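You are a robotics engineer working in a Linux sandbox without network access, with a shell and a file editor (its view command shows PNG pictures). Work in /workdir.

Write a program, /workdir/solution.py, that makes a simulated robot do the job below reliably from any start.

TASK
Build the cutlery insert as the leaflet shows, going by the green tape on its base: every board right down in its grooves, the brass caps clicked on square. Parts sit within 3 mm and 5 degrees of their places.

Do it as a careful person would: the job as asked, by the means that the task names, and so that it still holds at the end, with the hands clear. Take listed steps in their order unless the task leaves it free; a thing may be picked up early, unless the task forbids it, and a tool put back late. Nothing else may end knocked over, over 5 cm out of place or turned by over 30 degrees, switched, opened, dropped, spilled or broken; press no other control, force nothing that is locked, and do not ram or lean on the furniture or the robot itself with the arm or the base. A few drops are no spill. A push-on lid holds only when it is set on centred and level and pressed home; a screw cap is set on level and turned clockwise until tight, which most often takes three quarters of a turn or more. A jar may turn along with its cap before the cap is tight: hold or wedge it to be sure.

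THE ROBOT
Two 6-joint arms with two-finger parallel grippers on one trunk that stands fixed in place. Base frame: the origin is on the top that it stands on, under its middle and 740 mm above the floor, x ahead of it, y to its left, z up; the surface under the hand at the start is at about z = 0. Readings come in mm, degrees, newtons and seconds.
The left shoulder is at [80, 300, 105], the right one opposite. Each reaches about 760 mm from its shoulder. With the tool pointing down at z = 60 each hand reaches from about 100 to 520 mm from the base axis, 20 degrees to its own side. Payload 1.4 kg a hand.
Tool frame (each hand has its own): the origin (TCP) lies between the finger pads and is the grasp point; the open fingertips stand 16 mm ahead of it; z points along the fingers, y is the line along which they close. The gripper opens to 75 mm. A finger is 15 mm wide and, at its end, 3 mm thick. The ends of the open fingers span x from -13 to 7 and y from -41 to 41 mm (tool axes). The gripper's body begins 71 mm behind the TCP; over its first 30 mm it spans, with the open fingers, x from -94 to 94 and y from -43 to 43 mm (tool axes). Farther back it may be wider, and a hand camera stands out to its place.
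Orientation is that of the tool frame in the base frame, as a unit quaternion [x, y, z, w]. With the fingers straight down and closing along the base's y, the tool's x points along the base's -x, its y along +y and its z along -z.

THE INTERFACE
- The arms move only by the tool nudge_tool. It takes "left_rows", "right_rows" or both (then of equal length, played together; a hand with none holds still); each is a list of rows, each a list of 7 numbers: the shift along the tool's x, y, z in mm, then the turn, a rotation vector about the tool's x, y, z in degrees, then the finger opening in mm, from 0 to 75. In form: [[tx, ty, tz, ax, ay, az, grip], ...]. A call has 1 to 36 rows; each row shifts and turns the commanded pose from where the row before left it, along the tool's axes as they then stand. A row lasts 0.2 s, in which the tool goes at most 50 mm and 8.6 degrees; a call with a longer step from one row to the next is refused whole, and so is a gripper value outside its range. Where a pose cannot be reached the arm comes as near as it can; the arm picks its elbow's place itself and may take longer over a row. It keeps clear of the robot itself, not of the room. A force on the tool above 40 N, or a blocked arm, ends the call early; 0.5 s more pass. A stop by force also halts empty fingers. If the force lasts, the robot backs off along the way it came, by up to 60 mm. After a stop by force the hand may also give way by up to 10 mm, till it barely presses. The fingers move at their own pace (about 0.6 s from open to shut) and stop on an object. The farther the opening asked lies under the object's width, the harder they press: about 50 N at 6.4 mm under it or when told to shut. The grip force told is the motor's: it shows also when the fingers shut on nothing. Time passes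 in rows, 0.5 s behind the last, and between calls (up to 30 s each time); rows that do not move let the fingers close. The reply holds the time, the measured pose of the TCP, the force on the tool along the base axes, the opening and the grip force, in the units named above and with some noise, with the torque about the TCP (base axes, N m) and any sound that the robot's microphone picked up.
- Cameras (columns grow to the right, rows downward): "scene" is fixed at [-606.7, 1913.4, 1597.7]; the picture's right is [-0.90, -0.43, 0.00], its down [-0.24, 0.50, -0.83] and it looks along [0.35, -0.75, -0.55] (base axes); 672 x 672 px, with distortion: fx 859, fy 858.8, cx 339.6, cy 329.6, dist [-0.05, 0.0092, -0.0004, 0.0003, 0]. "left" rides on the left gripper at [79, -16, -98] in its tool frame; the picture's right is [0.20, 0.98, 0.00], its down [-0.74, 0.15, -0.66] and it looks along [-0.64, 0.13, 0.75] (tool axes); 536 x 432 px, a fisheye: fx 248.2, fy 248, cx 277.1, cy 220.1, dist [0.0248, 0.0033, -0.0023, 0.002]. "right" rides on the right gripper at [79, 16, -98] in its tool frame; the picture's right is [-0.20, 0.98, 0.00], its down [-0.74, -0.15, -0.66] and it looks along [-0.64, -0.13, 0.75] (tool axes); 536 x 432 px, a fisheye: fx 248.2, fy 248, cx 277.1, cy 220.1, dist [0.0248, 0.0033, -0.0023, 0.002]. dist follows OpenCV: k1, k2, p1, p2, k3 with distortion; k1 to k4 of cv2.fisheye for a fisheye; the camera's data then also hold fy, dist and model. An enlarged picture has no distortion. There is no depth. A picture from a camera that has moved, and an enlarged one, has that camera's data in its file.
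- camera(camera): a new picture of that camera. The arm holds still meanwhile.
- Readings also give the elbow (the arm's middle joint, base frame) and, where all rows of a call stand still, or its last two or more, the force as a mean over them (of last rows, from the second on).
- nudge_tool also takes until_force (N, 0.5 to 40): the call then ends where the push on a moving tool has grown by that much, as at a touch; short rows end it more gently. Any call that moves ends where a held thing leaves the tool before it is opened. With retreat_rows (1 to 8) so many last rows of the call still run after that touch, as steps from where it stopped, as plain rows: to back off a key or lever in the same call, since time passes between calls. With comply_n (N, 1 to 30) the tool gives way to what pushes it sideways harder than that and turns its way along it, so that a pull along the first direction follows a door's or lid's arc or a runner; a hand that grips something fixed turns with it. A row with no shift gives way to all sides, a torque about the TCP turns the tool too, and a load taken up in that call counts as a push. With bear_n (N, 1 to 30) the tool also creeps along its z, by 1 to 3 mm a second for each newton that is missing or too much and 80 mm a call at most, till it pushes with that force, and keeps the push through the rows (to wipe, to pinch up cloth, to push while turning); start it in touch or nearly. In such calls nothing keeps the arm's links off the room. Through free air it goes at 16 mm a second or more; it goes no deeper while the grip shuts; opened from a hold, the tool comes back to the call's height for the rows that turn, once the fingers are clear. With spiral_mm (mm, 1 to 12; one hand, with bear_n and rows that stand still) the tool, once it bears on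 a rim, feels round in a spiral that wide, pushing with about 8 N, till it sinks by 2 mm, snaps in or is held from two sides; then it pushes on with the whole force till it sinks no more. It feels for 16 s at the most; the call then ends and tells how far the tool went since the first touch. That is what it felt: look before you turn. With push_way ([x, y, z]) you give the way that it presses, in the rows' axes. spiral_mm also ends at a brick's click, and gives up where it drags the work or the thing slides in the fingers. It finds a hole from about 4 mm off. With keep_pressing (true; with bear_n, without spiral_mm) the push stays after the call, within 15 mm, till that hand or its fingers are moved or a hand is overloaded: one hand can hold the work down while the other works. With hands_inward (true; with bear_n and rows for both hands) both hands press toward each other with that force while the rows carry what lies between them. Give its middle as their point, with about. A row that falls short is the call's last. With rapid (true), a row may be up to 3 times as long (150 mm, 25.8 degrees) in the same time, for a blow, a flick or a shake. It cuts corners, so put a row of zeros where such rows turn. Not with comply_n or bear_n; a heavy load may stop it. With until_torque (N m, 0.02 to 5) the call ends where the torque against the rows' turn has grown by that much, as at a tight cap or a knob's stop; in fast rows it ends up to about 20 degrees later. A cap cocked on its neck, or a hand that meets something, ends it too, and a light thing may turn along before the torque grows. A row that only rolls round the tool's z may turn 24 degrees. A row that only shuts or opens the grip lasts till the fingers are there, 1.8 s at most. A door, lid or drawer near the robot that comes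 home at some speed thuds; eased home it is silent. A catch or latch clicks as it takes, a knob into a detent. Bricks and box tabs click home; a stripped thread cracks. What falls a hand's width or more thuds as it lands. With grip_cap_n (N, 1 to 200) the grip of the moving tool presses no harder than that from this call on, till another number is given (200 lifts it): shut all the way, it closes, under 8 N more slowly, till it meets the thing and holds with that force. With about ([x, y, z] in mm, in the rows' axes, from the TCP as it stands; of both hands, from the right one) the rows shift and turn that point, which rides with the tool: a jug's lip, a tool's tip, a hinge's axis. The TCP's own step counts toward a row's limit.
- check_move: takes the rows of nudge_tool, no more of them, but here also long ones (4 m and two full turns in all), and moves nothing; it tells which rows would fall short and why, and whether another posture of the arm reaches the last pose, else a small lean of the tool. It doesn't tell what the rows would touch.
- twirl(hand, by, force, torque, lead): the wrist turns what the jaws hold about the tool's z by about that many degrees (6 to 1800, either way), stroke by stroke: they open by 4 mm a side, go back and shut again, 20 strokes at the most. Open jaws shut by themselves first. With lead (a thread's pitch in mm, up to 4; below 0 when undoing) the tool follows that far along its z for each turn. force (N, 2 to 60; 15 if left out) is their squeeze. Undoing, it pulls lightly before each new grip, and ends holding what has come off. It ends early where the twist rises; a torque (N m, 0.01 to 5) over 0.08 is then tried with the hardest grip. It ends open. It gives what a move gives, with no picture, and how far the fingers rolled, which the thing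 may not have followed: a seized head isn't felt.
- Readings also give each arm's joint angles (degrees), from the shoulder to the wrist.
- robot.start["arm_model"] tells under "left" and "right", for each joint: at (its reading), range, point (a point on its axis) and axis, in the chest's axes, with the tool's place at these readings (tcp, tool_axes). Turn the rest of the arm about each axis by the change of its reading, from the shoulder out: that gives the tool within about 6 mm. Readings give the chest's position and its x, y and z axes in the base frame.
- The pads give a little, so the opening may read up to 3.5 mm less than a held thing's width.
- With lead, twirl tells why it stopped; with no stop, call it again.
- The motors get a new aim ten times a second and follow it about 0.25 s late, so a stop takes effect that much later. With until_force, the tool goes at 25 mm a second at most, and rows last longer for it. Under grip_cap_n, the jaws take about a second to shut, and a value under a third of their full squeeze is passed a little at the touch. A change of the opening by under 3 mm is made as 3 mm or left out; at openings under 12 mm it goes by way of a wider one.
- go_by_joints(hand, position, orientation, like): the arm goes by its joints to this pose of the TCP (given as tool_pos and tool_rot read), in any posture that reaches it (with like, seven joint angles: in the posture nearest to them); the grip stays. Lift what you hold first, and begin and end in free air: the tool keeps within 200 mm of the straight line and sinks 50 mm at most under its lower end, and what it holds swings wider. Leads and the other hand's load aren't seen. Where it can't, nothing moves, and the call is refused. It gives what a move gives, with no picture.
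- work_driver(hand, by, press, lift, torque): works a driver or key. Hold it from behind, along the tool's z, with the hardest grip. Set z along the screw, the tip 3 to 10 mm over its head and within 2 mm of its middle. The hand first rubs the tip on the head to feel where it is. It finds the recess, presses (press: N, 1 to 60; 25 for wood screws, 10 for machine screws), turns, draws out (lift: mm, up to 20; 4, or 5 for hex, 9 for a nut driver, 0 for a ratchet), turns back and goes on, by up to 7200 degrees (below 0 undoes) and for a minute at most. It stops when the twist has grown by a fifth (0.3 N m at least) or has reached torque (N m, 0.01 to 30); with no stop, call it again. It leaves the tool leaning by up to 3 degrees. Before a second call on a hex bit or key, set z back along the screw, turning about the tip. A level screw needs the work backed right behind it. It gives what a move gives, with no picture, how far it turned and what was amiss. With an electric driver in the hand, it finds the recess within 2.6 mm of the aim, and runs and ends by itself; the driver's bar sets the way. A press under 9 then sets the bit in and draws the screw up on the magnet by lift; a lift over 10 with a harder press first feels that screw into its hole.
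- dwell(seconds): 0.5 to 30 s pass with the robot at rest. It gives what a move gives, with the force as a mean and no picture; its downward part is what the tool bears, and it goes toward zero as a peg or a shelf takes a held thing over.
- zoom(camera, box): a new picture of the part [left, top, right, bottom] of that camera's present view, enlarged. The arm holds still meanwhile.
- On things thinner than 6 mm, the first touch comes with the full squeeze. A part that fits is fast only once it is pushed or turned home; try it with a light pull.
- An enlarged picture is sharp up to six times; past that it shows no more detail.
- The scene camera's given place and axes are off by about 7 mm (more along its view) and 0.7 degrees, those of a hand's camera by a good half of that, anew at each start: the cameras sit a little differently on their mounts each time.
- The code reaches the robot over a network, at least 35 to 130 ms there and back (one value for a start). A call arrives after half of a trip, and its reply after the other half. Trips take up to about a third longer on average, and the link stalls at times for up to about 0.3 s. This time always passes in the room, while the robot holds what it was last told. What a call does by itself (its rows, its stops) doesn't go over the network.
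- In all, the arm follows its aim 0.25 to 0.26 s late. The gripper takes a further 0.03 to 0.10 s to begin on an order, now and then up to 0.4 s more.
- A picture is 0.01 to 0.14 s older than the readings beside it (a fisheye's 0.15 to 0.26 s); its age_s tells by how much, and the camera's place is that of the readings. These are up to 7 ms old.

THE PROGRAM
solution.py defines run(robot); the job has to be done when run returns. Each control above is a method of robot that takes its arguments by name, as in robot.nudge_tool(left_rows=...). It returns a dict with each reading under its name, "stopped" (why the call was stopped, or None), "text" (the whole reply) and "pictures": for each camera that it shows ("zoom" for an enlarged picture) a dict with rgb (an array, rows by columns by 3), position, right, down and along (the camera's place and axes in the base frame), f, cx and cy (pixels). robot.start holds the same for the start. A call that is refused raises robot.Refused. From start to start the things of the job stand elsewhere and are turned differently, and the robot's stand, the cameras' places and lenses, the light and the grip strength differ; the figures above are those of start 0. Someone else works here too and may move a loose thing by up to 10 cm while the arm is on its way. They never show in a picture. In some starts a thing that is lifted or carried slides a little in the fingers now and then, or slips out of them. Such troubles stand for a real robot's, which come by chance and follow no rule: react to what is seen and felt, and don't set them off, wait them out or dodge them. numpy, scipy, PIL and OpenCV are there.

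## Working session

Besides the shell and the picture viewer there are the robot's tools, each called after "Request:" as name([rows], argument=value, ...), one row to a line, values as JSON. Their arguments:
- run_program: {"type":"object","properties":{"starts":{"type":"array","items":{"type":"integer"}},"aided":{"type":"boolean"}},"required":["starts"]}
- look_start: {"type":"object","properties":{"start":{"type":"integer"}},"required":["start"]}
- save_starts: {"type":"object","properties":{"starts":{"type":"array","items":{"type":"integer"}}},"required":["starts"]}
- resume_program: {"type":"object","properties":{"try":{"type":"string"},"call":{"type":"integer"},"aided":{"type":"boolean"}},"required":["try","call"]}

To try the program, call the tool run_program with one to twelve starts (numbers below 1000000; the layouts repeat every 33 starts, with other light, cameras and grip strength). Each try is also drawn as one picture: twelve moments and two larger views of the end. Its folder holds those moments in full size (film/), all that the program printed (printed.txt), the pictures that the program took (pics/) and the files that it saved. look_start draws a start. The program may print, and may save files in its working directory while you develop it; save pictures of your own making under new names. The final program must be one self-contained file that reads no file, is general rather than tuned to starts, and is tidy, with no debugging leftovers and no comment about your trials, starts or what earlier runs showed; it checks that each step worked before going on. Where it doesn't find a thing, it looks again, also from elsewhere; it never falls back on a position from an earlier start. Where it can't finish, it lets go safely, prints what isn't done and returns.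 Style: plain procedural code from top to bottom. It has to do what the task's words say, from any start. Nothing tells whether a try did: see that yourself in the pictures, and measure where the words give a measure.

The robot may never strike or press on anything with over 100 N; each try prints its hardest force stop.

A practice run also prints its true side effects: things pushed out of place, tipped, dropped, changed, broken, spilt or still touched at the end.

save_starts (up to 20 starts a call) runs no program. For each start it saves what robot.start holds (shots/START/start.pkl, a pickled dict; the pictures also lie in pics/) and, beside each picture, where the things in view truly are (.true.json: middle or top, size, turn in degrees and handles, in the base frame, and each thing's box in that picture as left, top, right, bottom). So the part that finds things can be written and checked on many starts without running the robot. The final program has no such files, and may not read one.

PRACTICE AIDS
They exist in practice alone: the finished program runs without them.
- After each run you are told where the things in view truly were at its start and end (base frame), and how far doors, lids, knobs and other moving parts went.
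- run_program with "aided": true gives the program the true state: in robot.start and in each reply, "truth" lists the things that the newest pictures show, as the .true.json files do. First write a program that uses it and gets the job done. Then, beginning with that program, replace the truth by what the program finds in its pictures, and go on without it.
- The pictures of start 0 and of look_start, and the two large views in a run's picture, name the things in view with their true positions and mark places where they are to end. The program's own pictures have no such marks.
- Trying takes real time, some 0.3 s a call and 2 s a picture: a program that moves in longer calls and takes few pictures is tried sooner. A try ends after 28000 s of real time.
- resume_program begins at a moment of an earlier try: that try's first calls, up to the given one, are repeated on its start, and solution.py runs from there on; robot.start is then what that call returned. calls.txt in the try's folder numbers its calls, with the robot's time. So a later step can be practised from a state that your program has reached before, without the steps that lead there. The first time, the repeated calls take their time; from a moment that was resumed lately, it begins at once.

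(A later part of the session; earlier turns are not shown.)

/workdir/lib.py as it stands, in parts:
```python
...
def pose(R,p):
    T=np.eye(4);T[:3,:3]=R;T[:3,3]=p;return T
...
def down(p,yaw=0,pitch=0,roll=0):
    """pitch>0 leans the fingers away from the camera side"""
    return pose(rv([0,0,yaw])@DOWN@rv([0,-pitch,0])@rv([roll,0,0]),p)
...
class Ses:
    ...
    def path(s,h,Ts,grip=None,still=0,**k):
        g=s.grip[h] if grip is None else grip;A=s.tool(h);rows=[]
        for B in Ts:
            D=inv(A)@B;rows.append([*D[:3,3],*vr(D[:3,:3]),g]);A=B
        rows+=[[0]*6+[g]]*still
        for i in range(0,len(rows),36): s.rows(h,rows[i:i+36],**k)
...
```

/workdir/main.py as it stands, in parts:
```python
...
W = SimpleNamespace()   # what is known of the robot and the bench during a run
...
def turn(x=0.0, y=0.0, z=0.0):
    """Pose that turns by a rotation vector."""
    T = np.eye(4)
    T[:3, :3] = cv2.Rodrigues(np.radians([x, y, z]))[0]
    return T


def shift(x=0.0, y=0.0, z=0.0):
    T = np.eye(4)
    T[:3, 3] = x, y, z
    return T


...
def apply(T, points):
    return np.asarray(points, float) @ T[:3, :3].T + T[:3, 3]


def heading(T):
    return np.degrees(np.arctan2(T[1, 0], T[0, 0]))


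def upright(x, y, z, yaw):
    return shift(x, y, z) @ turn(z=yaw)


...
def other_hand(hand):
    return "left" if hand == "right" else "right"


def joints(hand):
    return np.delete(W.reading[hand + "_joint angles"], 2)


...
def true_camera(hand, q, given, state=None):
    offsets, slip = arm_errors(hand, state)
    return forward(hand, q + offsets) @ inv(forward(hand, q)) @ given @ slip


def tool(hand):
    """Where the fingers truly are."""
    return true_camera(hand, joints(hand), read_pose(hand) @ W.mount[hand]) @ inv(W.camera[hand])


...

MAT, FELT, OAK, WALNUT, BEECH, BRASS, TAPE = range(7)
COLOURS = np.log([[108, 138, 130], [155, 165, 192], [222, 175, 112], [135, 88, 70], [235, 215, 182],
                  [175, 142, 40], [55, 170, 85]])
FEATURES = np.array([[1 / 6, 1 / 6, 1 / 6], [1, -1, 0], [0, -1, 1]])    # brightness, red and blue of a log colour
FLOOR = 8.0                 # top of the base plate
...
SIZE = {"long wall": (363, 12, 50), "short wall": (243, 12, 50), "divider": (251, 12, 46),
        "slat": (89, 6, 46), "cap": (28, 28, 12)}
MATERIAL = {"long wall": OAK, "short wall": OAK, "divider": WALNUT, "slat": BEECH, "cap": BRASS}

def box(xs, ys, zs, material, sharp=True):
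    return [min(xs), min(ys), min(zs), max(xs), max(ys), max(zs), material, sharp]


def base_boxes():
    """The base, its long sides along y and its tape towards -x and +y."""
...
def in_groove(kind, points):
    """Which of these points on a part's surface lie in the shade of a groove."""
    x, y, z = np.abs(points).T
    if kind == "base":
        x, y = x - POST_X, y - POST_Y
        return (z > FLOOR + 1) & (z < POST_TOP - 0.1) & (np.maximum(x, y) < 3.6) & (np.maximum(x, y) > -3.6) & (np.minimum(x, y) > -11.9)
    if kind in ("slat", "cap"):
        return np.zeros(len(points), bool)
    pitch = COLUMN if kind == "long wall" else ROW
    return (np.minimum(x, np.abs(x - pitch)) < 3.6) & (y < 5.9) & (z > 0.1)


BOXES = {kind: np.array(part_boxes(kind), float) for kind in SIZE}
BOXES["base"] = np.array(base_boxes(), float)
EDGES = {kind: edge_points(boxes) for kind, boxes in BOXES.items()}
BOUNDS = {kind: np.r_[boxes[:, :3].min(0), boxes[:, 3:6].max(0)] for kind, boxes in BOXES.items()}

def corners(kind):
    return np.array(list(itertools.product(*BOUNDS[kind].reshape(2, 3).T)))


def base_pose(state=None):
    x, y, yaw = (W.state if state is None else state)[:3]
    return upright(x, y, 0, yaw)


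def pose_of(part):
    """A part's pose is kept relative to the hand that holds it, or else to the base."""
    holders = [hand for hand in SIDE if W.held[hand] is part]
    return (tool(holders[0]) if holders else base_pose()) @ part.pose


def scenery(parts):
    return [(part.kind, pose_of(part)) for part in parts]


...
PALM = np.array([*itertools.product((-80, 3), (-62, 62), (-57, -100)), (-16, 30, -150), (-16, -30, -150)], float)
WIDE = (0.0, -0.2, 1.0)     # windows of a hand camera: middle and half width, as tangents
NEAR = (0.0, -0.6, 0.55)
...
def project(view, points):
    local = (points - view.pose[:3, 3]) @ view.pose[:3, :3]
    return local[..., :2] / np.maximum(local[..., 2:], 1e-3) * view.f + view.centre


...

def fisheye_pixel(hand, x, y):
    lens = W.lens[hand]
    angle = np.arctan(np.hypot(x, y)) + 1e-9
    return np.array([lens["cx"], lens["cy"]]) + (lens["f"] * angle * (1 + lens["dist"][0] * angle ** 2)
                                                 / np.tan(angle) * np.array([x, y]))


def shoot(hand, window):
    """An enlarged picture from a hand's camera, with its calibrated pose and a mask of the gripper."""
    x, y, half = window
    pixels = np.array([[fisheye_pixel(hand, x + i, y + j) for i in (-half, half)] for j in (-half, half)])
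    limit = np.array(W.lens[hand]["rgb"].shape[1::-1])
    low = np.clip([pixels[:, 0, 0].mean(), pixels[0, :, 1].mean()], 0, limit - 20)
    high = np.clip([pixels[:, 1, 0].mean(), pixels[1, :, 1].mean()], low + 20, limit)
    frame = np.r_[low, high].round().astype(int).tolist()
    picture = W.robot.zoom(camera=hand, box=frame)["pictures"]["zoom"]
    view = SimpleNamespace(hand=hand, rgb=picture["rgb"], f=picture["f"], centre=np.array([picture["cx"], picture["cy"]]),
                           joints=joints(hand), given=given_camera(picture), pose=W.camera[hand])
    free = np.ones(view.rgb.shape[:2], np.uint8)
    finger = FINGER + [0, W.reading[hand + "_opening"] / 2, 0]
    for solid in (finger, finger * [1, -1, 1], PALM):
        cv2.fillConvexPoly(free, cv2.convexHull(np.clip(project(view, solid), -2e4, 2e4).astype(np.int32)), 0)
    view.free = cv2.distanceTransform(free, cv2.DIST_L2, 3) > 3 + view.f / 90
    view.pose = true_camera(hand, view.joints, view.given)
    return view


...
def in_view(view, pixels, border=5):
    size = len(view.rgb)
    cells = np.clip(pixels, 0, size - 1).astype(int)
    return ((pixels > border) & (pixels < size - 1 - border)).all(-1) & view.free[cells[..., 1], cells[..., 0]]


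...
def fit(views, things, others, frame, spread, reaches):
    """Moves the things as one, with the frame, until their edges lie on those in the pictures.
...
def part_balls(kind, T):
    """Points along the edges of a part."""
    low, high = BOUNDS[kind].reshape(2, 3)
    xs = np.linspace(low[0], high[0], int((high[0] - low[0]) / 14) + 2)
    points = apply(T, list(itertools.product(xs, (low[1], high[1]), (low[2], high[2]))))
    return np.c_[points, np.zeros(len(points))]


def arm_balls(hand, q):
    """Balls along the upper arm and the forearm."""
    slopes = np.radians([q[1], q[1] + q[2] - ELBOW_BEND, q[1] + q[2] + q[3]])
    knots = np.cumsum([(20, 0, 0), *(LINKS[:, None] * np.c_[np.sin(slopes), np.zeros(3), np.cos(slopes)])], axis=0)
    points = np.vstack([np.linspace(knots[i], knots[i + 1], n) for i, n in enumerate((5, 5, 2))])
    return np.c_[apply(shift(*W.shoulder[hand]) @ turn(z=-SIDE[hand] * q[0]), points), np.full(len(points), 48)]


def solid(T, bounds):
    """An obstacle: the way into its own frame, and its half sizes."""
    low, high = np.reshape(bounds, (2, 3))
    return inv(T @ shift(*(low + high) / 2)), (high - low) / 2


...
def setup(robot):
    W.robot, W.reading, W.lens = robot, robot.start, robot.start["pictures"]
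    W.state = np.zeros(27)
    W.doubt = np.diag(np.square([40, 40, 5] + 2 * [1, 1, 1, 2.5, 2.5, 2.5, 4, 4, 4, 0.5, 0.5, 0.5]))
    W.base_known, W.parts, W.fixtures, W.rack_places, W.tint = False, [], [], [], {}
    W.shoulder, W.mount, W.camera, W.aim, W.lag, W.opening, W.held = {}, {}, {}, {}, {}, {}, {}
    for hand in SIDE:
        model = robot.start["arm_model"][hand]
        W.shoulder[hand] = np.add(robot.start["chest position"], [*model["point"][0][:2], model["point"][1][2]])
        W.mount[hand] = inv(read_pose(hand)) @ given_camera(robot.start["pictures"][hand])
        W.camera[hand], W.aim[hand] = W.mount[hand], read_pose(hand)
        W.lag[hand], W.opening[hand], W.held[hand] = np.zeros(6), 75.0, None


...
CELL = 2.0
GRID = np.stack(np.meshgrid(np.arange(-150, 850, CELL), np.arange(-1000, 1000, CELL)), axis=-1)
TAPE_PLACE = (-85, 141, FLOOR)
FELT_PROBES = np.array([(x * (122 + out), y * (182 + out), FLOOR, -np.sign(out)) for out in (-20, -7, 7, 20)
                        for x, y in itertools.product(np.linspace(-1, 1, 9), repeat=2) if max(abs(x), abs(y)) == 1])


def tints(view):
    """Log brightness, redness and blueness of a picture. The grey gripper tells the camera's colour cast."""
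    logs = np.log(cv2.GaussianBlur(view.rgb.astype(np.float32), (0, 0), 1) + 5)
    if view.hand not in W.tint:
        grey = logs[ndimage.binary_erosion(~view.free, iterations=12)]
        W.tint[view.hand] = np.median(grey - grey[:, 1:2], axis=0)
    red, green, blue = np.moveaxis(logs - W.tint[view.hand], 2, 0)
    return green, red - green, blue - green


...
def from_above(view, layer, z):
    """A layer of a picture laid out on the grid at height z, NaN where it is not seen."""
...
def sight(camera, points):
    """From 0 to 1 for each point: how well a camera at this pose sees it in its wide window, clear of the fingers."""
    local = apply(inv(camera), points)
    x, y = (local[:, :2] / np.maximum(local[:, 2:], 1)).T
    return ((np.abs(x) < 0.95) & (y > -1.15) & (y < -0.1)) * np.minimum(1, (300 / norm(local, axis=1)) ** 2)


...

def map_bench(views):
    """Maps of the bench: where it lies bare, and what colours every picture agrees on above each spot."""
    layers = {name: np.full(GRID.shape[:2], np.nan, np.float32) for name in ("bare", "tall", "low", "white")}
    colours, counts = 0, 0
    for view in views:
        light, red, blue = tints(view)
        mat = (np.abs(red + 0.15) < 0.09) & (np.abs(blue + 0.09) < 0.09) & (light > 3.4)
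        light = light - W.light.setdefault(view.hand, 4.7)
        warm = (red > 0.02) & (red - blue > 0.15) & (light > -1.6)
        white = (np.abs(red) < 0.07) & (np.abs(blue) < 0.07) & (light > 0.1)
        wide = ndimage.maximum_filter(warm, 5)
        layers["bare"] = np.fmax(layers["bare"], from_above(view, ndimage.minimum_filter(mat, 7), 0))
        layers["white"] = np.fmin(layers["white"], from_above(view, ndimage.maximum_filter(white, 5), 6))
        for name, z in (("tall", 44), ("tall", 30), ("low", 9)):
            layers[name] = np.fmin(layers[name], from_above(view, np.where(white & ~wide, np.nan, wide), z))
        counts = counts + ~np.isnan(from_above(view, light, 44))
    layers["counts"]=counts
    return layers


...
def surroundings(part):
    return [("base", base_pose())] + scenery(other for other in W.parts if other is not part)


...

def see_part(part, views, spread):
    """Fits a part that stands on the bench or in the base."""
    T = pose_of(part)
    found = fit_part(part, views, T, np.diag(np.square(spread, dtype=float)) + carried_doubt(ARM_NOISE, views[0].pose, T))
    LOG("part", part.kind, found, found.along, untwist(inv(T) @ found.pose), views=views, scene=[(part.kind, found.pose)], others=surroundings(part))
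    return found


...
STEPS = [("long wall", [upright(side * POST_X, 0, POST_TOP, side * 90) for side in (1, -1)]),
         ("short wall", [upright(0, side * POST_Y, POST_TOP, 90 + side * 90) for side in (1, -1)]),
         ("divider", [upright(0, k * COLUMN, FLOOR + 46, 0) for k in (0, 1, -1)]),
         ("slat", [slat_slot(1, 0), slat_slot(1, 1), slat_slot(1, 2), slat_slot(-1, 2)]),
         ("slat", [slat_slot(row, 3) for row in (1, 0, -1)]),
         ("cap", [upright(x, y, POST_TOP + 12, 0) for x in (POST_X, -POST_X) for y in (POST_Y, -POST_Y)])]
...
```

View /tmp/m.png

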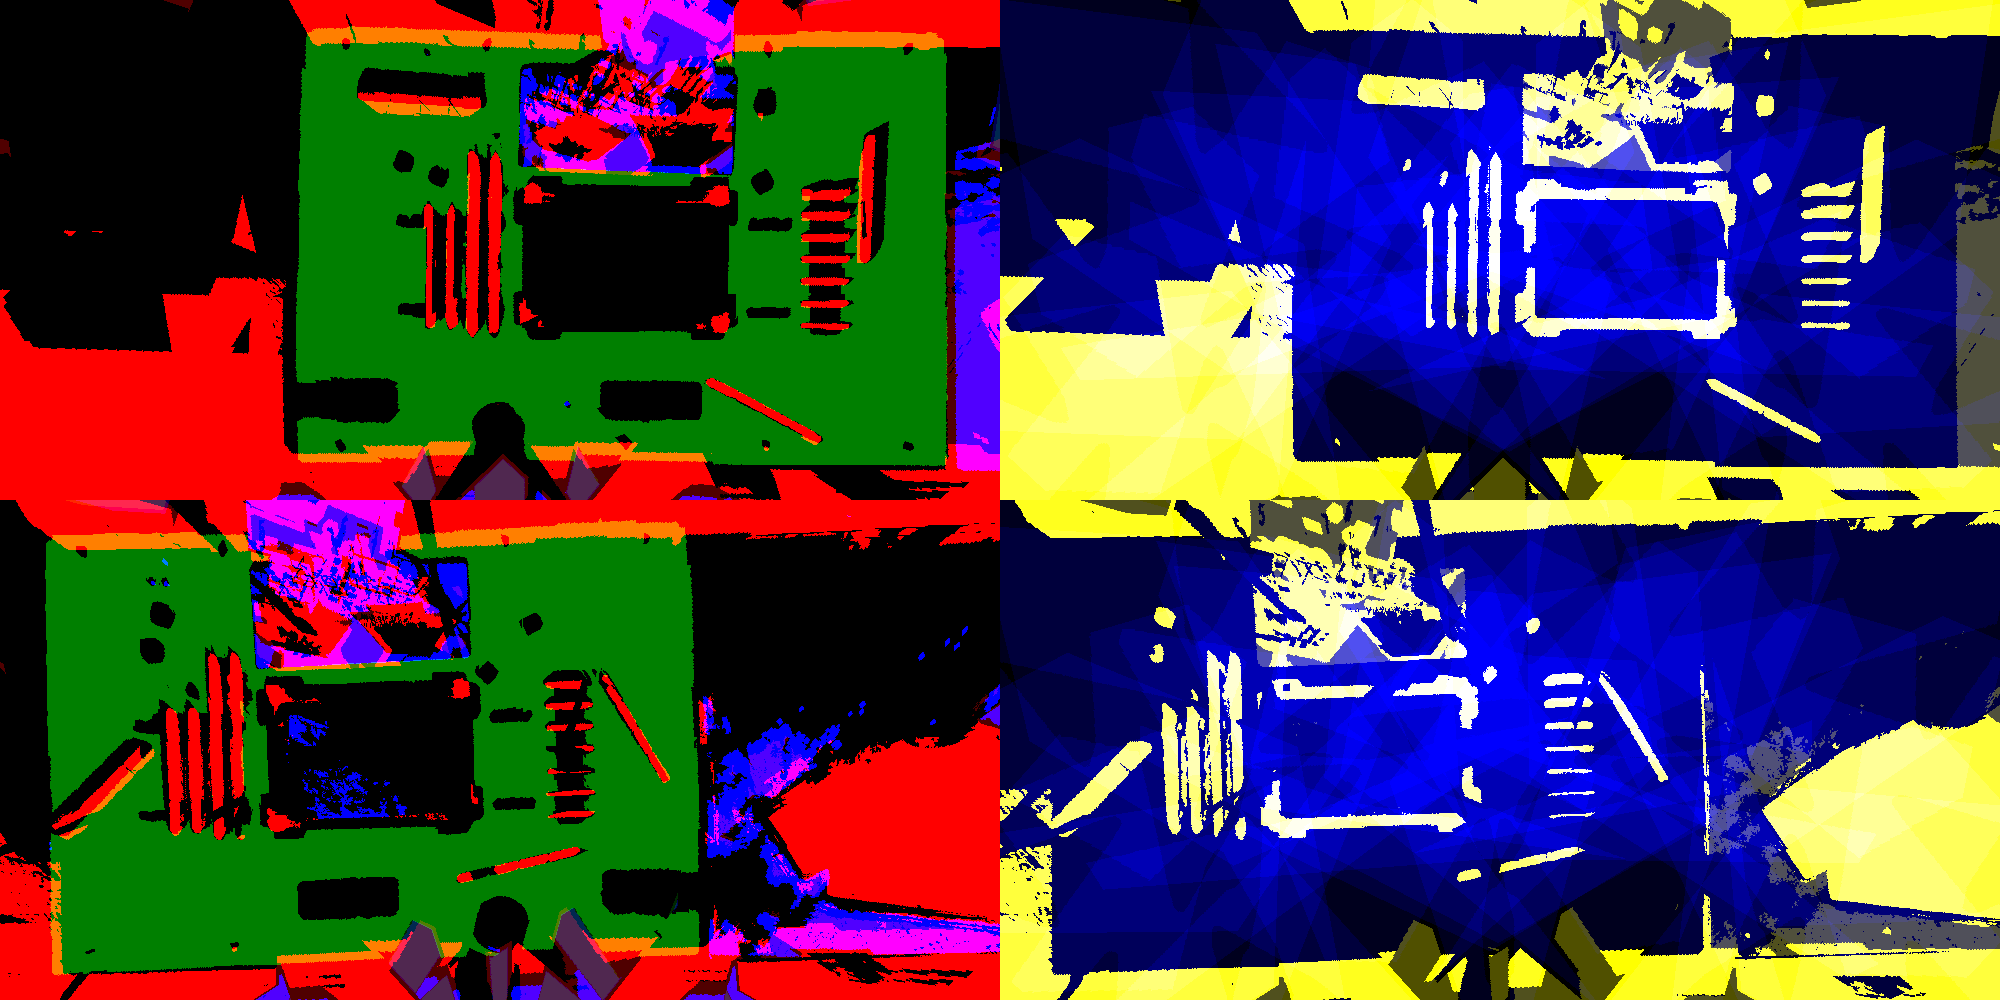

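```bash
cd /workdir && python - <<'E'
s=open('src/55_find.py').read()
s=s[:s.index("def map_bench(views):")]
s+='''def carve(views):
    """Maps of the bench: where it lies bare, and where all pictures agree on wood or brass, high up and low down."""
    bare, tall, low = np.full((3, *GRID.shape[:2]), np.nan, np.float32)
    for view in views:
        light, red, blue = tints(view)
        mat = (np.abs(red + 0.15) < 0.09) & (np.abs(blue + 0.09) < 0.09) & (light > 3.4)
        warm = ((red > 0.02) & (red - blue > 0.15) | (red > -0.1) & (blue < -0.3)) & (light > 3.1)
        warm = ndimage.maximum_filter(warm, 5).astype(float)
        for _, T in W.leaflet:
            cv2.fillConvexPoly(warm, outline_in(view, apply(T, corners("leaflet"))), np.nan)
        bare = np.fmax(bare, from_above(view, ndimage.minimum_filter(mat, 7), 0))
        tall = np.fmin(tall, np.fmin(from_above(view, warm, 44), from_above(view, warm, 30)))
        low = np.fmin(low, from_above(view, warm, 9))
    return SimpleNamespace(bare=bare > 0, tall=tall > 0, low=low > 0)


def footprint(kind, T, margin):
    """The grid cells under a thing, or within the margin of it."""
    cells = np.zeros(GRID.shape[:2], np.uint8)
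    hull = cv2.convexHull(((apply(T, corners(kind))[:, :2] - GRID[0, 0]) / CELL).round().astype(np.int32))
    cv2.fillConvexPoly(cells, hull, 1)
    return cv2.polylines(cells, [hull], True, 1, max(int(2 * margin / CELL), 1)) > 0


def is_bare(points):
    columns, rows = np.clip((points[:, :2] - GRID[0, 0]) / CELL, 0, np.subtract(GRID.shape[1::-1], 1)).astype(int).T
    return W.bare[rows, columns].all()


def blocks(layer, length, width, yaws):
    """For each grid cell: how well a free-standing block of this outline explains the layer, and at which yaw."""
    reach = int((np.hypot(length, width) / 2 + 22) / CELL)
    y, x = np.mgrid[-reach:reach + 1, -reach:reach + 1] * CELL
    best, angle = np.zeros((2, *layer.shape), np.float32)
    for yaw in yaws:
        along, across = np.abs(np.tensordot(turn(z=-yaw)[:2, :2], [x, y], 1)) - np.reshape([length, width], (2, 1, 1)) / 2
        inside = (along < -2) & (across < 0)
        beside = (along < 0) & (across > 9) & (across < 17)
        beyond = (along > 9) & (along < 19) & (across < 0)
        kernel = inside / inside.sum() - 0.5 * beside / beside.sum() - 0.5 * beyond / beyond.sum()
        score = cv2.filter2D(layer.astype(np.float32), -1, kernel.astype(np.float32))
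        angle[score > best] = yaw
        best = np.maximum(best, score)
    return cv2.GaussianBlur(best, (0, 0), 1), angle


def best_block(score, angle, z):
    cell = np.unravel_index(score.argmax(), score.shape)
    return upright(*GRID[cell], z, angle[cell])


def best_views(views, kind, T):
    points = part_balls(kind, T)[:, :3]
    return sorted(views, key=lambda view: -sight(view.pose, points).mean())[:3]


def find_bench(views):
    """Finds the bench's top, the leaflet that stands on it and the room that is left."""
    W.bare = carve(views).bare
    labels, _ = ndimage.label(ndimage.binary_opening(W.bare, iterations=4))
    top = np.argwhere(labels == np.bincount(labels.ravel())[1:].argmax() + 1)[:, ::-1]
    W.bench = cv2.fillConvexPoly(np.zeros(W.bare.shape, np.uint8), cv2.convexHull(top.astype(np.int32)), 1) > 0
    W.bare &= W.bench
    covered = W.bench & ~W.bare & ~footprint("base", base_pose(), 25)
    T = best_block(*blocks(covered, LEAFLET_WIDTH, LEAFLET_DEPTH, range(0, 180, 4)), 0) @ turn(z=90)
    T = T @ turn(z=180 * (T[:2, 0] @ T[:2, 3] < 0)) @ shift(-LEAFLET_DEPTH / 2)
    lean = turn(y=LEAFLET_LEAN)
    found = fit(best_views(views, "leaflet", T @ lean), [("leaflet", T @ lean)], [("base", base_pose())], T,
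                (15, 10, 1, 0.5, 2, 4), (22, 14, 9, 6, 4))
    LOG("leaflet", found, T[:3, 3], heading(T), found.pose[:3, 3], heading(found.pose))
    W.leaflet = [("leaflet", found.pose @ lean)]
    half = LEAFLET_WIDTH / 2 + 4
    W.fixtures = [solid(found.pose @ lean, (-4, -half, 0, 60, half, 312)),
                  solid(found.pose, (60, -half, 0, LEAFLET_DEPTH + 10, half, 100)),
                  solid(shift(GRID[W.bench][:, 0].max()), (0, -2000, 0, 500, 2000, 1500))]
    return found.share > 0.3


def hue(views, kind, T):
    """How much of the warmth of a part's top is red: little for brass, most for walnut."""
    points = apply(T, np.outer(np.linspace(-0.35, 0.35, 15), (SIZE[kind][0], 0, 0)) - (0, 0, 3))
    samples = []
    for view in views:
        pixels = project(view, points)
        columns, rows = pixels[in_view(view, pixels)].astype(int).T
        samples += np.array(tints(view))[1:, rows, columns].T.tolist()
    red, blue = np.median(samples, axis=0) if samples else (0, 0)
    return red / max(red - blue, 0.05)


def confirm(part, views):
    """Fits a part that the maps suggest, in each way that it might be turned. Tells whether it is there."""
    T = pose_of(part)
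    views = best_views(views, part.kind, T)
    spread = (6, 6, 1, 0.5, 0.5, 8) if part.kind == "cap" else (5, 5, 2, 0.5, 0.5, 2)
    trials = [[see_part(part, [view], spread, T @ turn(z=yaw)) for view in views] for yaw in UNLIKE[part.kind]]
    fits = max(trials, key=lambda fits: sum(found.share * found.along * min(found.count, 40) for found in fits))
    found = max(fits, key=lambda found: found.share * found.along * min(found.count, 80))
    redness = hue(views, part.kind, found.pose)
    LOG("confirm", part.kind, T[:2, 3], heading(T), found.pose[:3, 3], heading(found.pose), "hue", redness, [[round(f.share * f.along, 2) for f in t] for t in trials])
    part.pose = inv(base_pose()) @ upright(*found.pose[:3, 3], heading(found.pose))
    low, high = HUES[MATERIAL[part.kind]]
    return found.share > 0.45 and found.count > 12 and found.along > 0.15 and low < redness < high


def missing(kind):
    return sum(len(slots) for each, slots in STEPS if each == kind) - sum(part.kind == kind for part in W.parts)


def find_parts(views):
    """Adds the missing parts that these pictures show."""
    maps = carve(views)
    room = ndimage.binary_dilation(W.bench, iterations=8) & ~footprint(*W.leaflet[0], 0)
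    for kind, T in scenery(W.parts):
        room &= ~footprint(kind, T, 10)
    for kind in (kind for kind in SIZE if missing(kind)):
        length, width, height = SIZE[kind]
        if kind == "cap":
            layer = maps.low & room & ~footprint("base", base_pose(), 0)
            score, angle = blocks(layer, length - 4, width - 4, (0, 30, 60))
        else:
            score, angle = blocks(maps.tall & room, length, width, np.arange(0, 180, 600 / length))
        trials = []
        while score.max() > 0.55 and len(trials) < missing(kind) + len(trials) + 4 and len(trials) < 12:
            T = best_block(score, angle, height + 2 * (kind != "cap"))
            LOG("candidate", kind, score.max())
            trials.append(SimpleNamespace(kind=kind, pose=inv(base_pose()) @ T, slot=None, parked=False, tries=0))
            score[footprint(kind, T, 20)] = 0
        for part in trials:
            if missing(kind) and confirm(part, views):
                W.parts.append(part)
                room &= ~footprint(kind, pose_of(part), 10)
'''
s=s.replace('''TAPE_PLACE = (-85, 141, FLOOR)
''','''TAPE_PLACE = (-85, 141, FLOOR)
UNLIKE = {"long wall": (0, 180), "short wall": (0, 180), "divider": (0,), "slat": (0,), "cap": (0, 22, 45, 68)}
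HUES = {OAK: (0.15, 0.48), WALNUT: (0.48, 1.0), BEECH: (0.1, 0.55), BRASS: (-0.2, 0.27)}
''')
open('src/55_find.py','w').write(s)

s=open('src/20_parts.py').read()
s=s.replace("MAT, FELT, OAK, WALNUT, BEECH, BRASS, TAPE = range(7)","MAT, FELT, OAK, WALNUT, BEECH, BRASS, TAPE, PAPER = range(8)")
s=s.replace("[175, 142, 40], [55, 170, 85]])","[175, 142, 40], [55, 170, 85], [250, 250, 250]])")
s=s.replace('''MATERIAL = {''','''LEAFLET_WIDTH, LEAFLET_DEPTH, LEAFLET_LEAN = 425, 200, 30
MATERIAL = {''')
s=s.replace('''if kind in ("slat", "cap"):
        return np.zeros''','''if kind in ("slat", "cap", "leaflet"):
        return np.zeros''')
s=s.replace('''BOXES["base"] = np.array(base_boxes(), float)
''','''BOXES["base"] = np.array(base_boxes(), float)
BOXES["leaflet"] = np.array([box((0, 2), (-LEAFLET_WIDTH / 2, LEAFLET_WIDTH / 2), (0, 308), PAPER)], float)
''')
open('src/20_parts.py','w').write(s)

s=open('src/30_vision.py').read()
s=s.replace('''def fisheye_pixel(''','''def outline_in(view, points):
    """The convex outline in a picture of those points that lie ahead of its camera."""
    ahead = points[apply(inv(view.pose), points)[:, 2] > 5]
    return cv2.convexHull(np.clip(project(view, ahead) if len(ahead) else [[-9, -9]], -2e4, 2e4).astype(np.int32))


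def fisheye_pixel(''')
s=s.replace('''    for solid in (finger, finger * [1, -1, 1], PALM):
        cv2.fillConvexPoly(free, cv2.convexHull(np.clip(project(view, solid), -2e4, 2e4).astype(np.int32)), 0)
    view.free = cv2.distanceTransform(free, cv2.DIST_L2, 3) > 3 + view.f / 90
    view.pose = true_camera(hand, view.joints, view.given)
''','''    for points in (finger, finger * [1, -1, 1], PALM):
        cv2.fillConvexPoly(free, outline_in(view, points), 0)
    view.gripper = free == 0
    view.pose = true_camera(hand, view.joints, view.given)
    for points in arm_hulls(other_hand(hand)) + arm_hulls(hand)[:2] + [apply(shift(z=450), CUBE * (45, 45, 450))]:
        if apply(inv(view.pose), points)[:, 2].min() > 5:
            cv2.fillConvexPoly(free, outline_in(view, points), 0)
    view.free = cv2.distanceTransform(free, cv2.DIST_L2, 3) > 3 + view.f / 90
''')
s=s.replace('''WIDE = (0.0''','''CUBE = np.array(list(itertools.product((-1, 1), repeat=3)))
WIDE = (0.0''')
open('src/30_vision.py','w').write(s)

s=open('src/35_space.py').read()
s=s.replace('''def solid(T''','''def arm_hulls(hand):
    """Sets of points whose hulls cover an arm: its foot, its links and its gripper."""
    knots = [W.shoulder[hand] * (1, 1, 0.4), *arm_balls(hand, joints(hand))[[0, 4, 9, 11], :3]]
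    links = [np.vstack([a + 45 * CUBE, b + 45 * CUBE]) for a, b in zip(knots, knots[1:])]
    return links + [apply(tool(hand), CUBE * (98, 65, 108) + (12, 0, -92))]


def solid(T''')
open('src/35_space.py','w').write(s)
s=open('src/40_motion.py').read()
s=s.replace("W.base_known, W.parts, W.fixtures, W.rack_places, W.tint = False, [], [], [], {}","W.base_known, W.parts, W.fixtures, W.leaflet, W.rack_places, W.tint = False, [], [], [], [], {}")
open('src/40_motion.py','w').write(s)
s=open('src/55_find.py').read()
s=s.replace("binary_erosion(~view.free, iterations=12)","binary_erosion(view.gripper, iterations=8)")
open('src/55_find.py','w').write(s)
s=open('src/60_handle.py').read()
s=s.replace('''def see_part(part, views, spread):
    """Fits a part that stands on the bench or in the base."""
    T = pose_of(part)
''','''def see_part(part, views, spread, T):
    """Fits a part that stands near T, on the bench or in the base."""
''')
s=s.replace('''    return [("base", base_pose())] + scenery''','''    return [("base", base_pose())] + W.leaflet + scenery''')
open('src/60_handle.py','w').write(s)
E
cat > /tmp/t3.py <<'E'
import sys; sys.path.insert(0,'/workdir')
import main,pickle,cv2,numpy as np,dev,os,time
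from main import *
os.chdir('/tmp/o');open('log.txt','w');dev.SAVE[0]=False
for s in (17,19):
    V,T,Wd=pickle.load(open('/tmp/o/cal%d.pkl'%s,'rb'))
    vars(W).update(Wd);W.leaflet=[]
    t=time.time();print(find_bench(V),time.time()-t)
    find_parts(V);print(time.time()-t,{k:missing(k) for k in SIZE})
E
sh build.sh; python /tmp/t3.py; grep -v ' part ' /tmp/o/log.txt | sed 's/np.float64//g'
```

```text
True 2.607222318649292
17.898428916931152 {'long wall': 0, 'short wall': 0, 'divider': 0, 'slat': 0, 'cap': 2}
True 2.1422364711761475
19.072214603424072 {'long wall': 0, 'short wall': 0, 'divider': 0, 'slat': 2, 'cap': 0}
0  leaflet share 0.74 n 290 sd [0.43 0.24 0.72 0.11 0.38 0.1 ] [ 512.06 -252.51    0.  ] -2.00 [ 511.8  -251.33    0.76] -2.44
0  candidate long wall 0.9853953
0  candidate long wall 0.9833845
0  candidate long wall 0.7367289
0  candidate long wall 0.6986801
0  candidate long wall 0.66958797
0  candidate long wall 0.66502345
0  candidate long wall 0.6435286
0  candidate long wall 0.6151695
0  candidate long wall 0.5937203
0  candidate long wall 0.5789293
0  candidate long wall 0.5733388
0  confirm long wall [362.  54.] 178.51 [358.83  53.73  53.23] -0.48 hue 0.37 [[(0.39), (0.11), (0.17)], [(0.54), (0.55), (0.58)]]
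0  confirm long wall [362.  10.] -0.00 [359.16   7.87  53.17] -0.54 hue 0.36 [[(0.33), (0.59), (0.73)], [(0.21), (0.39), (0.61)]]
0  candidate short wall 0.9706437
0  candidate short wall 0.9624491
0  candidate short wall 0.92546713
0  candidate short wall 0.83065116
0  candidate short wall 0.8025165
0  candidate short wall 0.76523054
0  candidate short wall 0.7057983
0  candidate short wall 0.64401
0  candidate short wall 0.6418855
0  candidate short wall 0.61270666
0  candidate short wall 0.6042351
0  candidate short wall 0.59058106
0  confirm short wall [314.  98.] -0.00 [315.18  94.63  52.22] -0.64 hue 0.36 [[(0.55), (0.42), (0.5)], [(0.26), (0.21), (0.13)]]
0  confirm short wall [  30. -528.] 61.73 [  30.27 -528.06   48.73] 61.95 hue 0.56 [[(0.44), (0.72), (0.82)], [(0.53), (0.5), (0.72)]]
0  confirm short wall [316. 140.] -0.00 [316.18 138.6   52.02] -0.60 hue 0.38 [[(0.41), (0.74), (0.53)], [(0.08), (0.28), (0.08)]]
0  candidate divider 0.9705459
0  candidate divider 0.83111954
0  candidate divider 0.7997418
0  candidate divider 0.7638915
0  candidate divider 0.70145416
0  candidate divider 0.62488294
0  candidate divider 0.6174565
0  candidate divider 0.60900587
0  candidate divider 0.605768
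0  candidate divider 0.6039152
0  candidate divider 0.5869
0  candidate divider 0.55937904
0  confirm divider [  30. -528.] 62.15 [  29.71 -529.28   47.45] 62.34 hue 0.55 [[(0.84), (0.85), (0.71)]]
0  confirm divider [ 454. -736.] -0.00 [ 451.92 -736.82   44.32] -1.81 hue 0.54 [[(0.76), (0.81), (0.74)]]
0  confirm divider [-78. 288.] 88.45 [-81.69 291.98  47.88] 90.22 hue 0.43 [[(0.02), (0.02), (0.0)]]
0  confirm divider [646. 160.] 86.06 [650.39 156.17  44.96] 86.39 hue 0.53 [[(0.88), (0.87), (0.91)]]
0  candidate slat 0.9895232
0  candidate slat 0.98699135
0  candidate slat 0.98503995
0  candidate slat 0.9843183
0  candidate slat 0.97642344
0  candidate slat 0.97069037
0  candidate slat 0.94640094
0  candidate slat 0.9137925
0  candidate slat 0.7811119
0  candidate slat 0.75858337
0  candidate slat 0.73574513
0  candidate slat 0.7321152
0  confirm slat [ 286. -650.] 87.64 [ 286.11 -648.73   50.72] 89.09 hue 0.30 [[(0.96), (0.17), (0.38)]]
0  confirm slat [ 330. -652.] 87.64 [ 330.12 -649.26   50.78] 88.92 hue 0.31 [[(0.94), (0.16), (0.34)]]
0  confirm slat [ 374. -650.] 87.64 [ 374.09 -649.71   50.64] 89.09 hue 0.31 [[(0.49), (0.89), (0.03)]]
0  confirm slat [ 416. -650.] 87.64 [ 417.57 -649.42   50.41] 89.18 hue 0.31 [[(0.93), (0.9), (0.05)]]
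0  confirm slat [ 240. -648.] 87.64 [ 242.17 -648.29   50.43] 89.33 hue 0.30 [[(0.94), (0.23), (0.44)]]
0  confirm slat [ 458. -650.] 87.64 [ 460.97 -650.71   50.94] 88.77 hue 0.31 [[(0.87), (0.05), (0.73)]]
0  confirm slat [ 196. -650.] 87.64 [ 196.05 -649.53   48.72] 89.39 hue 0.32 [[(0.89), (0.52), (0.27)]]
0  candidate cap 0.9957662
0  candidate cap 0.9511487
0  candidate cap 0.872008
0  candidate cap 0.8435569
0  candidate cap 0.84269845
0  candidate cap 0.8421427
0  candidate cap 0.8259625
0  candidate cap 0.8119717
0  candidate cap 0.801738
0  candidate cap 0.801552
0  candidate cap 0.7915875
0  candidate cap 0.7903831
0  confirm cap [ 480. -526.] 30.00 [ 482.44 -525.37   11.92] 29.70 hue 0.22 [[(0.91), (0.87), (0.95)], [(0.95), (0.89), (0.76)], [(0.26), (0.39), (0.57)], [(0.9), (0.88), (0.83)]]
0  confirm cap [ 638. -532.] -0.00 [ 637.18 -532.21   11.48] 2.89 hue 0.24 [[(0.92), (0.94), 0.0], [(0.76), (0.74), 0.0], [(0.35), (0.51), 0.0], [(0.56), (0.59), 0.0]]
0  confirm cap [676.  48.] 60.00 [675.77  47.6   11.92] 81.89 hue 0.49 [[(0.09), (0.84), (0.0)], [0.0, (1.0), (1.0)], [(0.52), (1.0), 0.0], [(0.13), (1.0), (1.0)]]
0  confirm cap [-80. 188.] 60.00 [-80. 188.  12.] 60.00 hue 0.00 [[0.0, 0.0, 0.0], [0.0, 0.0, 0.0], [0.0, 0.0, 0.0], [0.0, 0.0, 0.0]]
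0  confirm cap [ -80. -116.] 30.00 [ -80. -116.   12.] 30.00 hue 0.00 [[0.0, 0.0, 0.0], [0.0, 0.0, 0.0], [0.0, 0.0, 0.0], [0.0, 0.0, 0.0]]
0  confirm cap [686. 260.] 30.00 [683.32 260.14  11.5 ] 51.74 hue 0.49 [[(0.45), (0.0), (0.06)], [(0.47), (0.35), (0.55)], [0.0, 0.0, (0.33)], [0.0, 0.0, (0.06)]]
0  confirm cap [ -86. -416.] 30.00 [ -86. -416.   12.] 30.00 hue 0.00 [[0.0, 0.0, 0.0], [0.0, 0.0, 0.0], [0.0, 0.0, 0.0], [0.0, 0.0, 0.0]]
0  confirm cap [ 210. -464.] 60.00 [ 211.56 -461.04   11.95] 83.16 hue 0.33 [[(0.15), (0.18), (0.1)], [(0.24), (0.42), (0.37)], [(0.2), (0.39), (0.22)], [(0.13), (0.08), (0.07)]]
0  confirm cap [ 788. -858.] 30.00 [ 788.22 -858.2    12.18] 29.97 hue 0.44 [[(0.07), (0.0), 0.0], [(0.0), (0.0), 0.0], [(0.0), (0.0), 0.0], [(0.0), (0.0), 0.0]]
0  confirm cap [418. -44.] 60.00 [416.14 -47.14  11.78] 83.89 hue 0.33 [[(0.11), (0.09), (0.08)], [(0.34), (0.31), (0.28)], [(0.15), (0.22), (0.15)], [(0.04), (0.1), (0.07)]]
0  confirm cap [ 790. -480.] 60.00 [ 790.34 -477.68   12.11] 82.48 hue 0.41 [[(0.05), 0.0, 0.0], [(0.1), 0.0, 0.0], [(0.09), 0.0, 0.0], [(0.0), 0.0, 0.0]]
0  confirm cap [ 792. -124.] 30.00 [ 792. -124.   12.] 30.00 hue -0.10 [[0.0, 0.0, 0.0], [0.0, 0.0, 0.0], [0.0, 0.0, 0.0], [0.0, 0.0, 0.0]]
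0  leaflet share 0.78 n 260 sd [0.52 0.27 0.74 0.15 0.4  0.14] [526.06 274.51   0.  ] 2.00 [527.56 271.25   0.59] 3.31
0  candidate long wall 0.92499304
0  candidate long wall 0.7975622
0  candidate long wall 0.68829596
0  candidate long wall 0.6866164
0  candidate long wall 0.68382597
0  candidate long wall 0.6776032
0  candidate long wall 0.6499471
0  candidate long wall 0.6307825
0  candidate long wall 0.6024382
0  candidate long wall 0.5962934
0  candidate long wall 0.583221
0  candidate long wall 0.57236755
0  confirm long wall [354. 566.] 1.65 [352.49 568.41  54.36] 1.95 hue 0.35 [[(0.64), (0.32), (0.38)], [(0.5), (0.08), (0.1)]]
0  confirm long wall [382. 526.] 0.00 [379.57 523.11  52.62] -178.17 hue 0.37 [[(0.02), (0.01), (-0.0)], [(-0.0), (-0.01), (0.04)]]
0  confirm long wall [-102.  708.] 92.56 [-104.99  701.85   52.2 ] 91.62 hue 0.42 [[(0.02), (0.0), (-0.0)], [(-0.01), (0.01), (0.0)]]
0  confirm long wall [762. 688.] 92.56 [781.56 679.59  59.26] -88.23 hue 0.08 [[(0.02), (0.12), (0.0)], [(0.01), (0.47), (0.02)]]
0  confirm long wall [346. 652.] 3.31 [339.4  652.04  54.55] 1.71 hue 0.36 [[(0.43), (0.25), (0.14)], [(0.04), (0.12), (0.15)]]
0  candidate short wall 0.96746546
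0  candidate short wall 0.92968637
0  candidate short wall 0.7918559
0  candidate short wall 0.7813198
0  candidate short wall 0.75597364
0  candidate short wall 0.70683855
0  candidate short wall 0.6961585
0  candidate short wall 0.6939099
0  candidate short wall 0.66779596
0  candidate short wall 0.6613979
0  candidate short wall 0.62105036
0  candidate short wall 0.61727875
0  confirm short wall [308. 608.] 2.47 [305.7  607.19  55.16] 1.84 hue 0.34 [[(0.59), (0.48), (0.27)], [(0.4), (0.21), (0.19)]]
0  confirm short wall [ 390. -272.] 32.10 [ 388.67 -273.35   50.12] 31.14 hue 0.57 [[(0.46), (0.58), (0.59)], [(0.45), (0.45), (0.62)]]
0  confirm short wall [268. 786.] 128.40 [268.17 787.27  51.47] 134.36 hue 0.60 [[(0.38), (0.51), (0.48)], [(0.45), (0.31), (0.29)]]
0  confirm short wall [120. -38.] 103.70 [122.8  -38.6   49.17] -76.64 hue 0.56 [[(0.52), (0.56), (0.22)], [(0.42), (0.44), (0.45)]]
0  confirm short wall [382. 524.] 177.78 [385.56 524.97  53.21] 1.07 hue 0.37 [[(0.15), (0.0), (0.04)], [(0.16), (0.1), (0.01)]]
0  candidate divider 0.92819434
0  candidate divider 0.7829918
0  candidate divider 0.7771315
0  candidate divider 0.73259735
0  candidate divider 0.7146707
0  candidate divider 0.70870644
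0  candidate divider 0.6756203
0  candidate divider 0.67036575
0  candidate divider 0.6119575
0  candidate divider 0.60343874
0  candidate divider 0.5974605
0  candidate divider 0.587424
0  confirm divider [ 390. -272.] 31.08 [ 390.1  -272.48   42.62] 31.05 hue 0.56 [[(0.47), (0.67), (0.71)]]
0  confirm divider [120. -38.] 102.79 [119.89 -37.42  44.93] 103.09 hue 0.56 [[(0.7), (0.64), (0.82)]]
0  confirm divider [268. 788.] 126.69 [269.36 788.47  50.09] 134.67 hue 0.60 [[(0.06), (0.84), (0.21)]]
0  candidate slat 0.95545876
0  candidate slat 0.92628574
0  candidate slat 0.88933647
0  candidate slat 0.885063
0  candidate slat 0.8128691
0  candidate slat 0.80168504
0  candidate slat 0.76562065
0  candidate slat 0.7638727
0  candidate slat 0.7535117
0  candidate slat 0.74022615
0  candidate slat 0.7330401
0  candidate slat 0.72166663
0  confirm slat [-106.  774.] 87.64 [-109.69  770.52   47.95] 90.43 hue 0.42 [[(0.01), (0.0), (0.0)]]
0  confirm slat [ 220. -144.] 94.38 [ 221.14 -140.34   48.29] 92.23 hue 0.31 [[(0.23), (0.49), (0.78)]]
0  confirm slat [-102.  566.] 94.38 [-97.85 564.19  48.21] 91.58 hue 0.43 [[(0.04), (-0.0), (0.0)]]
0  confirm slat [ 262. -142.] 94.38 [ 264.1  -145.5    48.47] 91.78 hue 0.30 [[(0.93), (0.25), (0.8)]]
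0  confirm slat [ 480. -124.] 94.38 [ 480.09 -137.78   48.16] 92.36 hue 0.31 [[(0.98), (0.44), (0.29)]]
0  confirm slat [ 438. -138.] 94.38 [ 436.5  -139.02   47.84] 92.01 hue 0.32 [[(1.0), (0.43), (0.17)]]
0  confirm slat [ -64. -374.] 114.61 [ -64.02 -373.95   48.  ] 114.61 hue 0.00 [[(0.0), (0.0), (0.0)]]
0  confirm slat [ 394. -142.] 94.38 [ 392.8  -140.34   47.88] 91.87 hue 0.32 [[(0.98), (0.27), (0.08)]]
0  confirm slat [782. 184.] 134.83 [781.96 184.04  48.  ] 134.83 hue 0.02 [[(0.0), (0.0), (0.0)]]
0  confirm slat [-58. 206.] 141.57 [-57.7  205.8   48.01] 141.58 hue 0.00 [[(-0.0), (0.0), (0.0)]]
0  confirm slat [-40. 228.] 87.64 [-39.89 232.11  48.  ] 87.64 hue 0.00 [[(0.0), (0.0), (0.0)]]
0  confirm slat [ 802. -350.] 60.67 [ 792.57 -365.41   47.63] 60.57 hue 0.43 [[(0.0), (0.01), (0.0)]]
0  candidate cap 0.9807222
0  candidate cap 0.97653276
0  candidate cap 0.961823
0  candidate cap 0.9325854
0  candidate cap 0.9160657
0  candidate cap 0.8932506
0  candidate cap 0.8836055
0  candidate cap 0.8530043
0  candidate cap 0.85141367
0  candidate cap 0.849165
0  candidate cap 0.8231068
0  candidate cap 0.82187885
0  confirm cap [792. 272.] 0.00 [792. 272.  12.] 0.00 hue 0.52 [[0.0, 0.0, 0.0], [0.0, 0.0, 0.0], [0.0, 0.0, 0.0], [0.0, 0.0, 0.0]]
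0  confirm cap [598. -68.] 0.00 [601.1  -62.6   10.84] 26.59 hue 0.26 [[(0.54), (0.68), (0.63)], [(0.69), (0.98), (0.98)], [(0.74), (0.9), (0.82)], [(0.45), (0.41), (0.4)]]
0  confirm cap [502.  18.] 60.00 [502.76  22.26  11.27] 136.00 hue 0.24 [[(0.93), (0.91), (0.84)], [(0.5), (0.49), (0.27)], [(0.6), (0.5), (0.35)], [(0.97), (0.92), (0.89)]]
0  confirm cap [614. 670.] 0.00 [615.49 668.98  12.23] 70.01 hue 0.14 [[(0.92), (0.86), (0.29)], [(0.53), (0.47), (0.24)], [(0.58), (0.7), (0.27)], [(0.98), (0.93), (0.28)]]
0  confirm cap [720. 304.] 0.00 [720. 304.  12.] 0.00 hue 0.11 [[0.0, 0.0, 0.0], [0.0, 0.0, 0.0], [0.0, 0.0, 0.0], [0.0, 0.0, 0.0]]
0  confirm cap [536. 684.] 60.00 [542.79 689.22  13.71] 85.63 hue 0.17 [[(0.61), (0.1), (0.0)], [(0.99), (0.35), (0.0)], [(0.91), (0.23), (0.0)], [(0.51), (0.16), (0.0)]]
```

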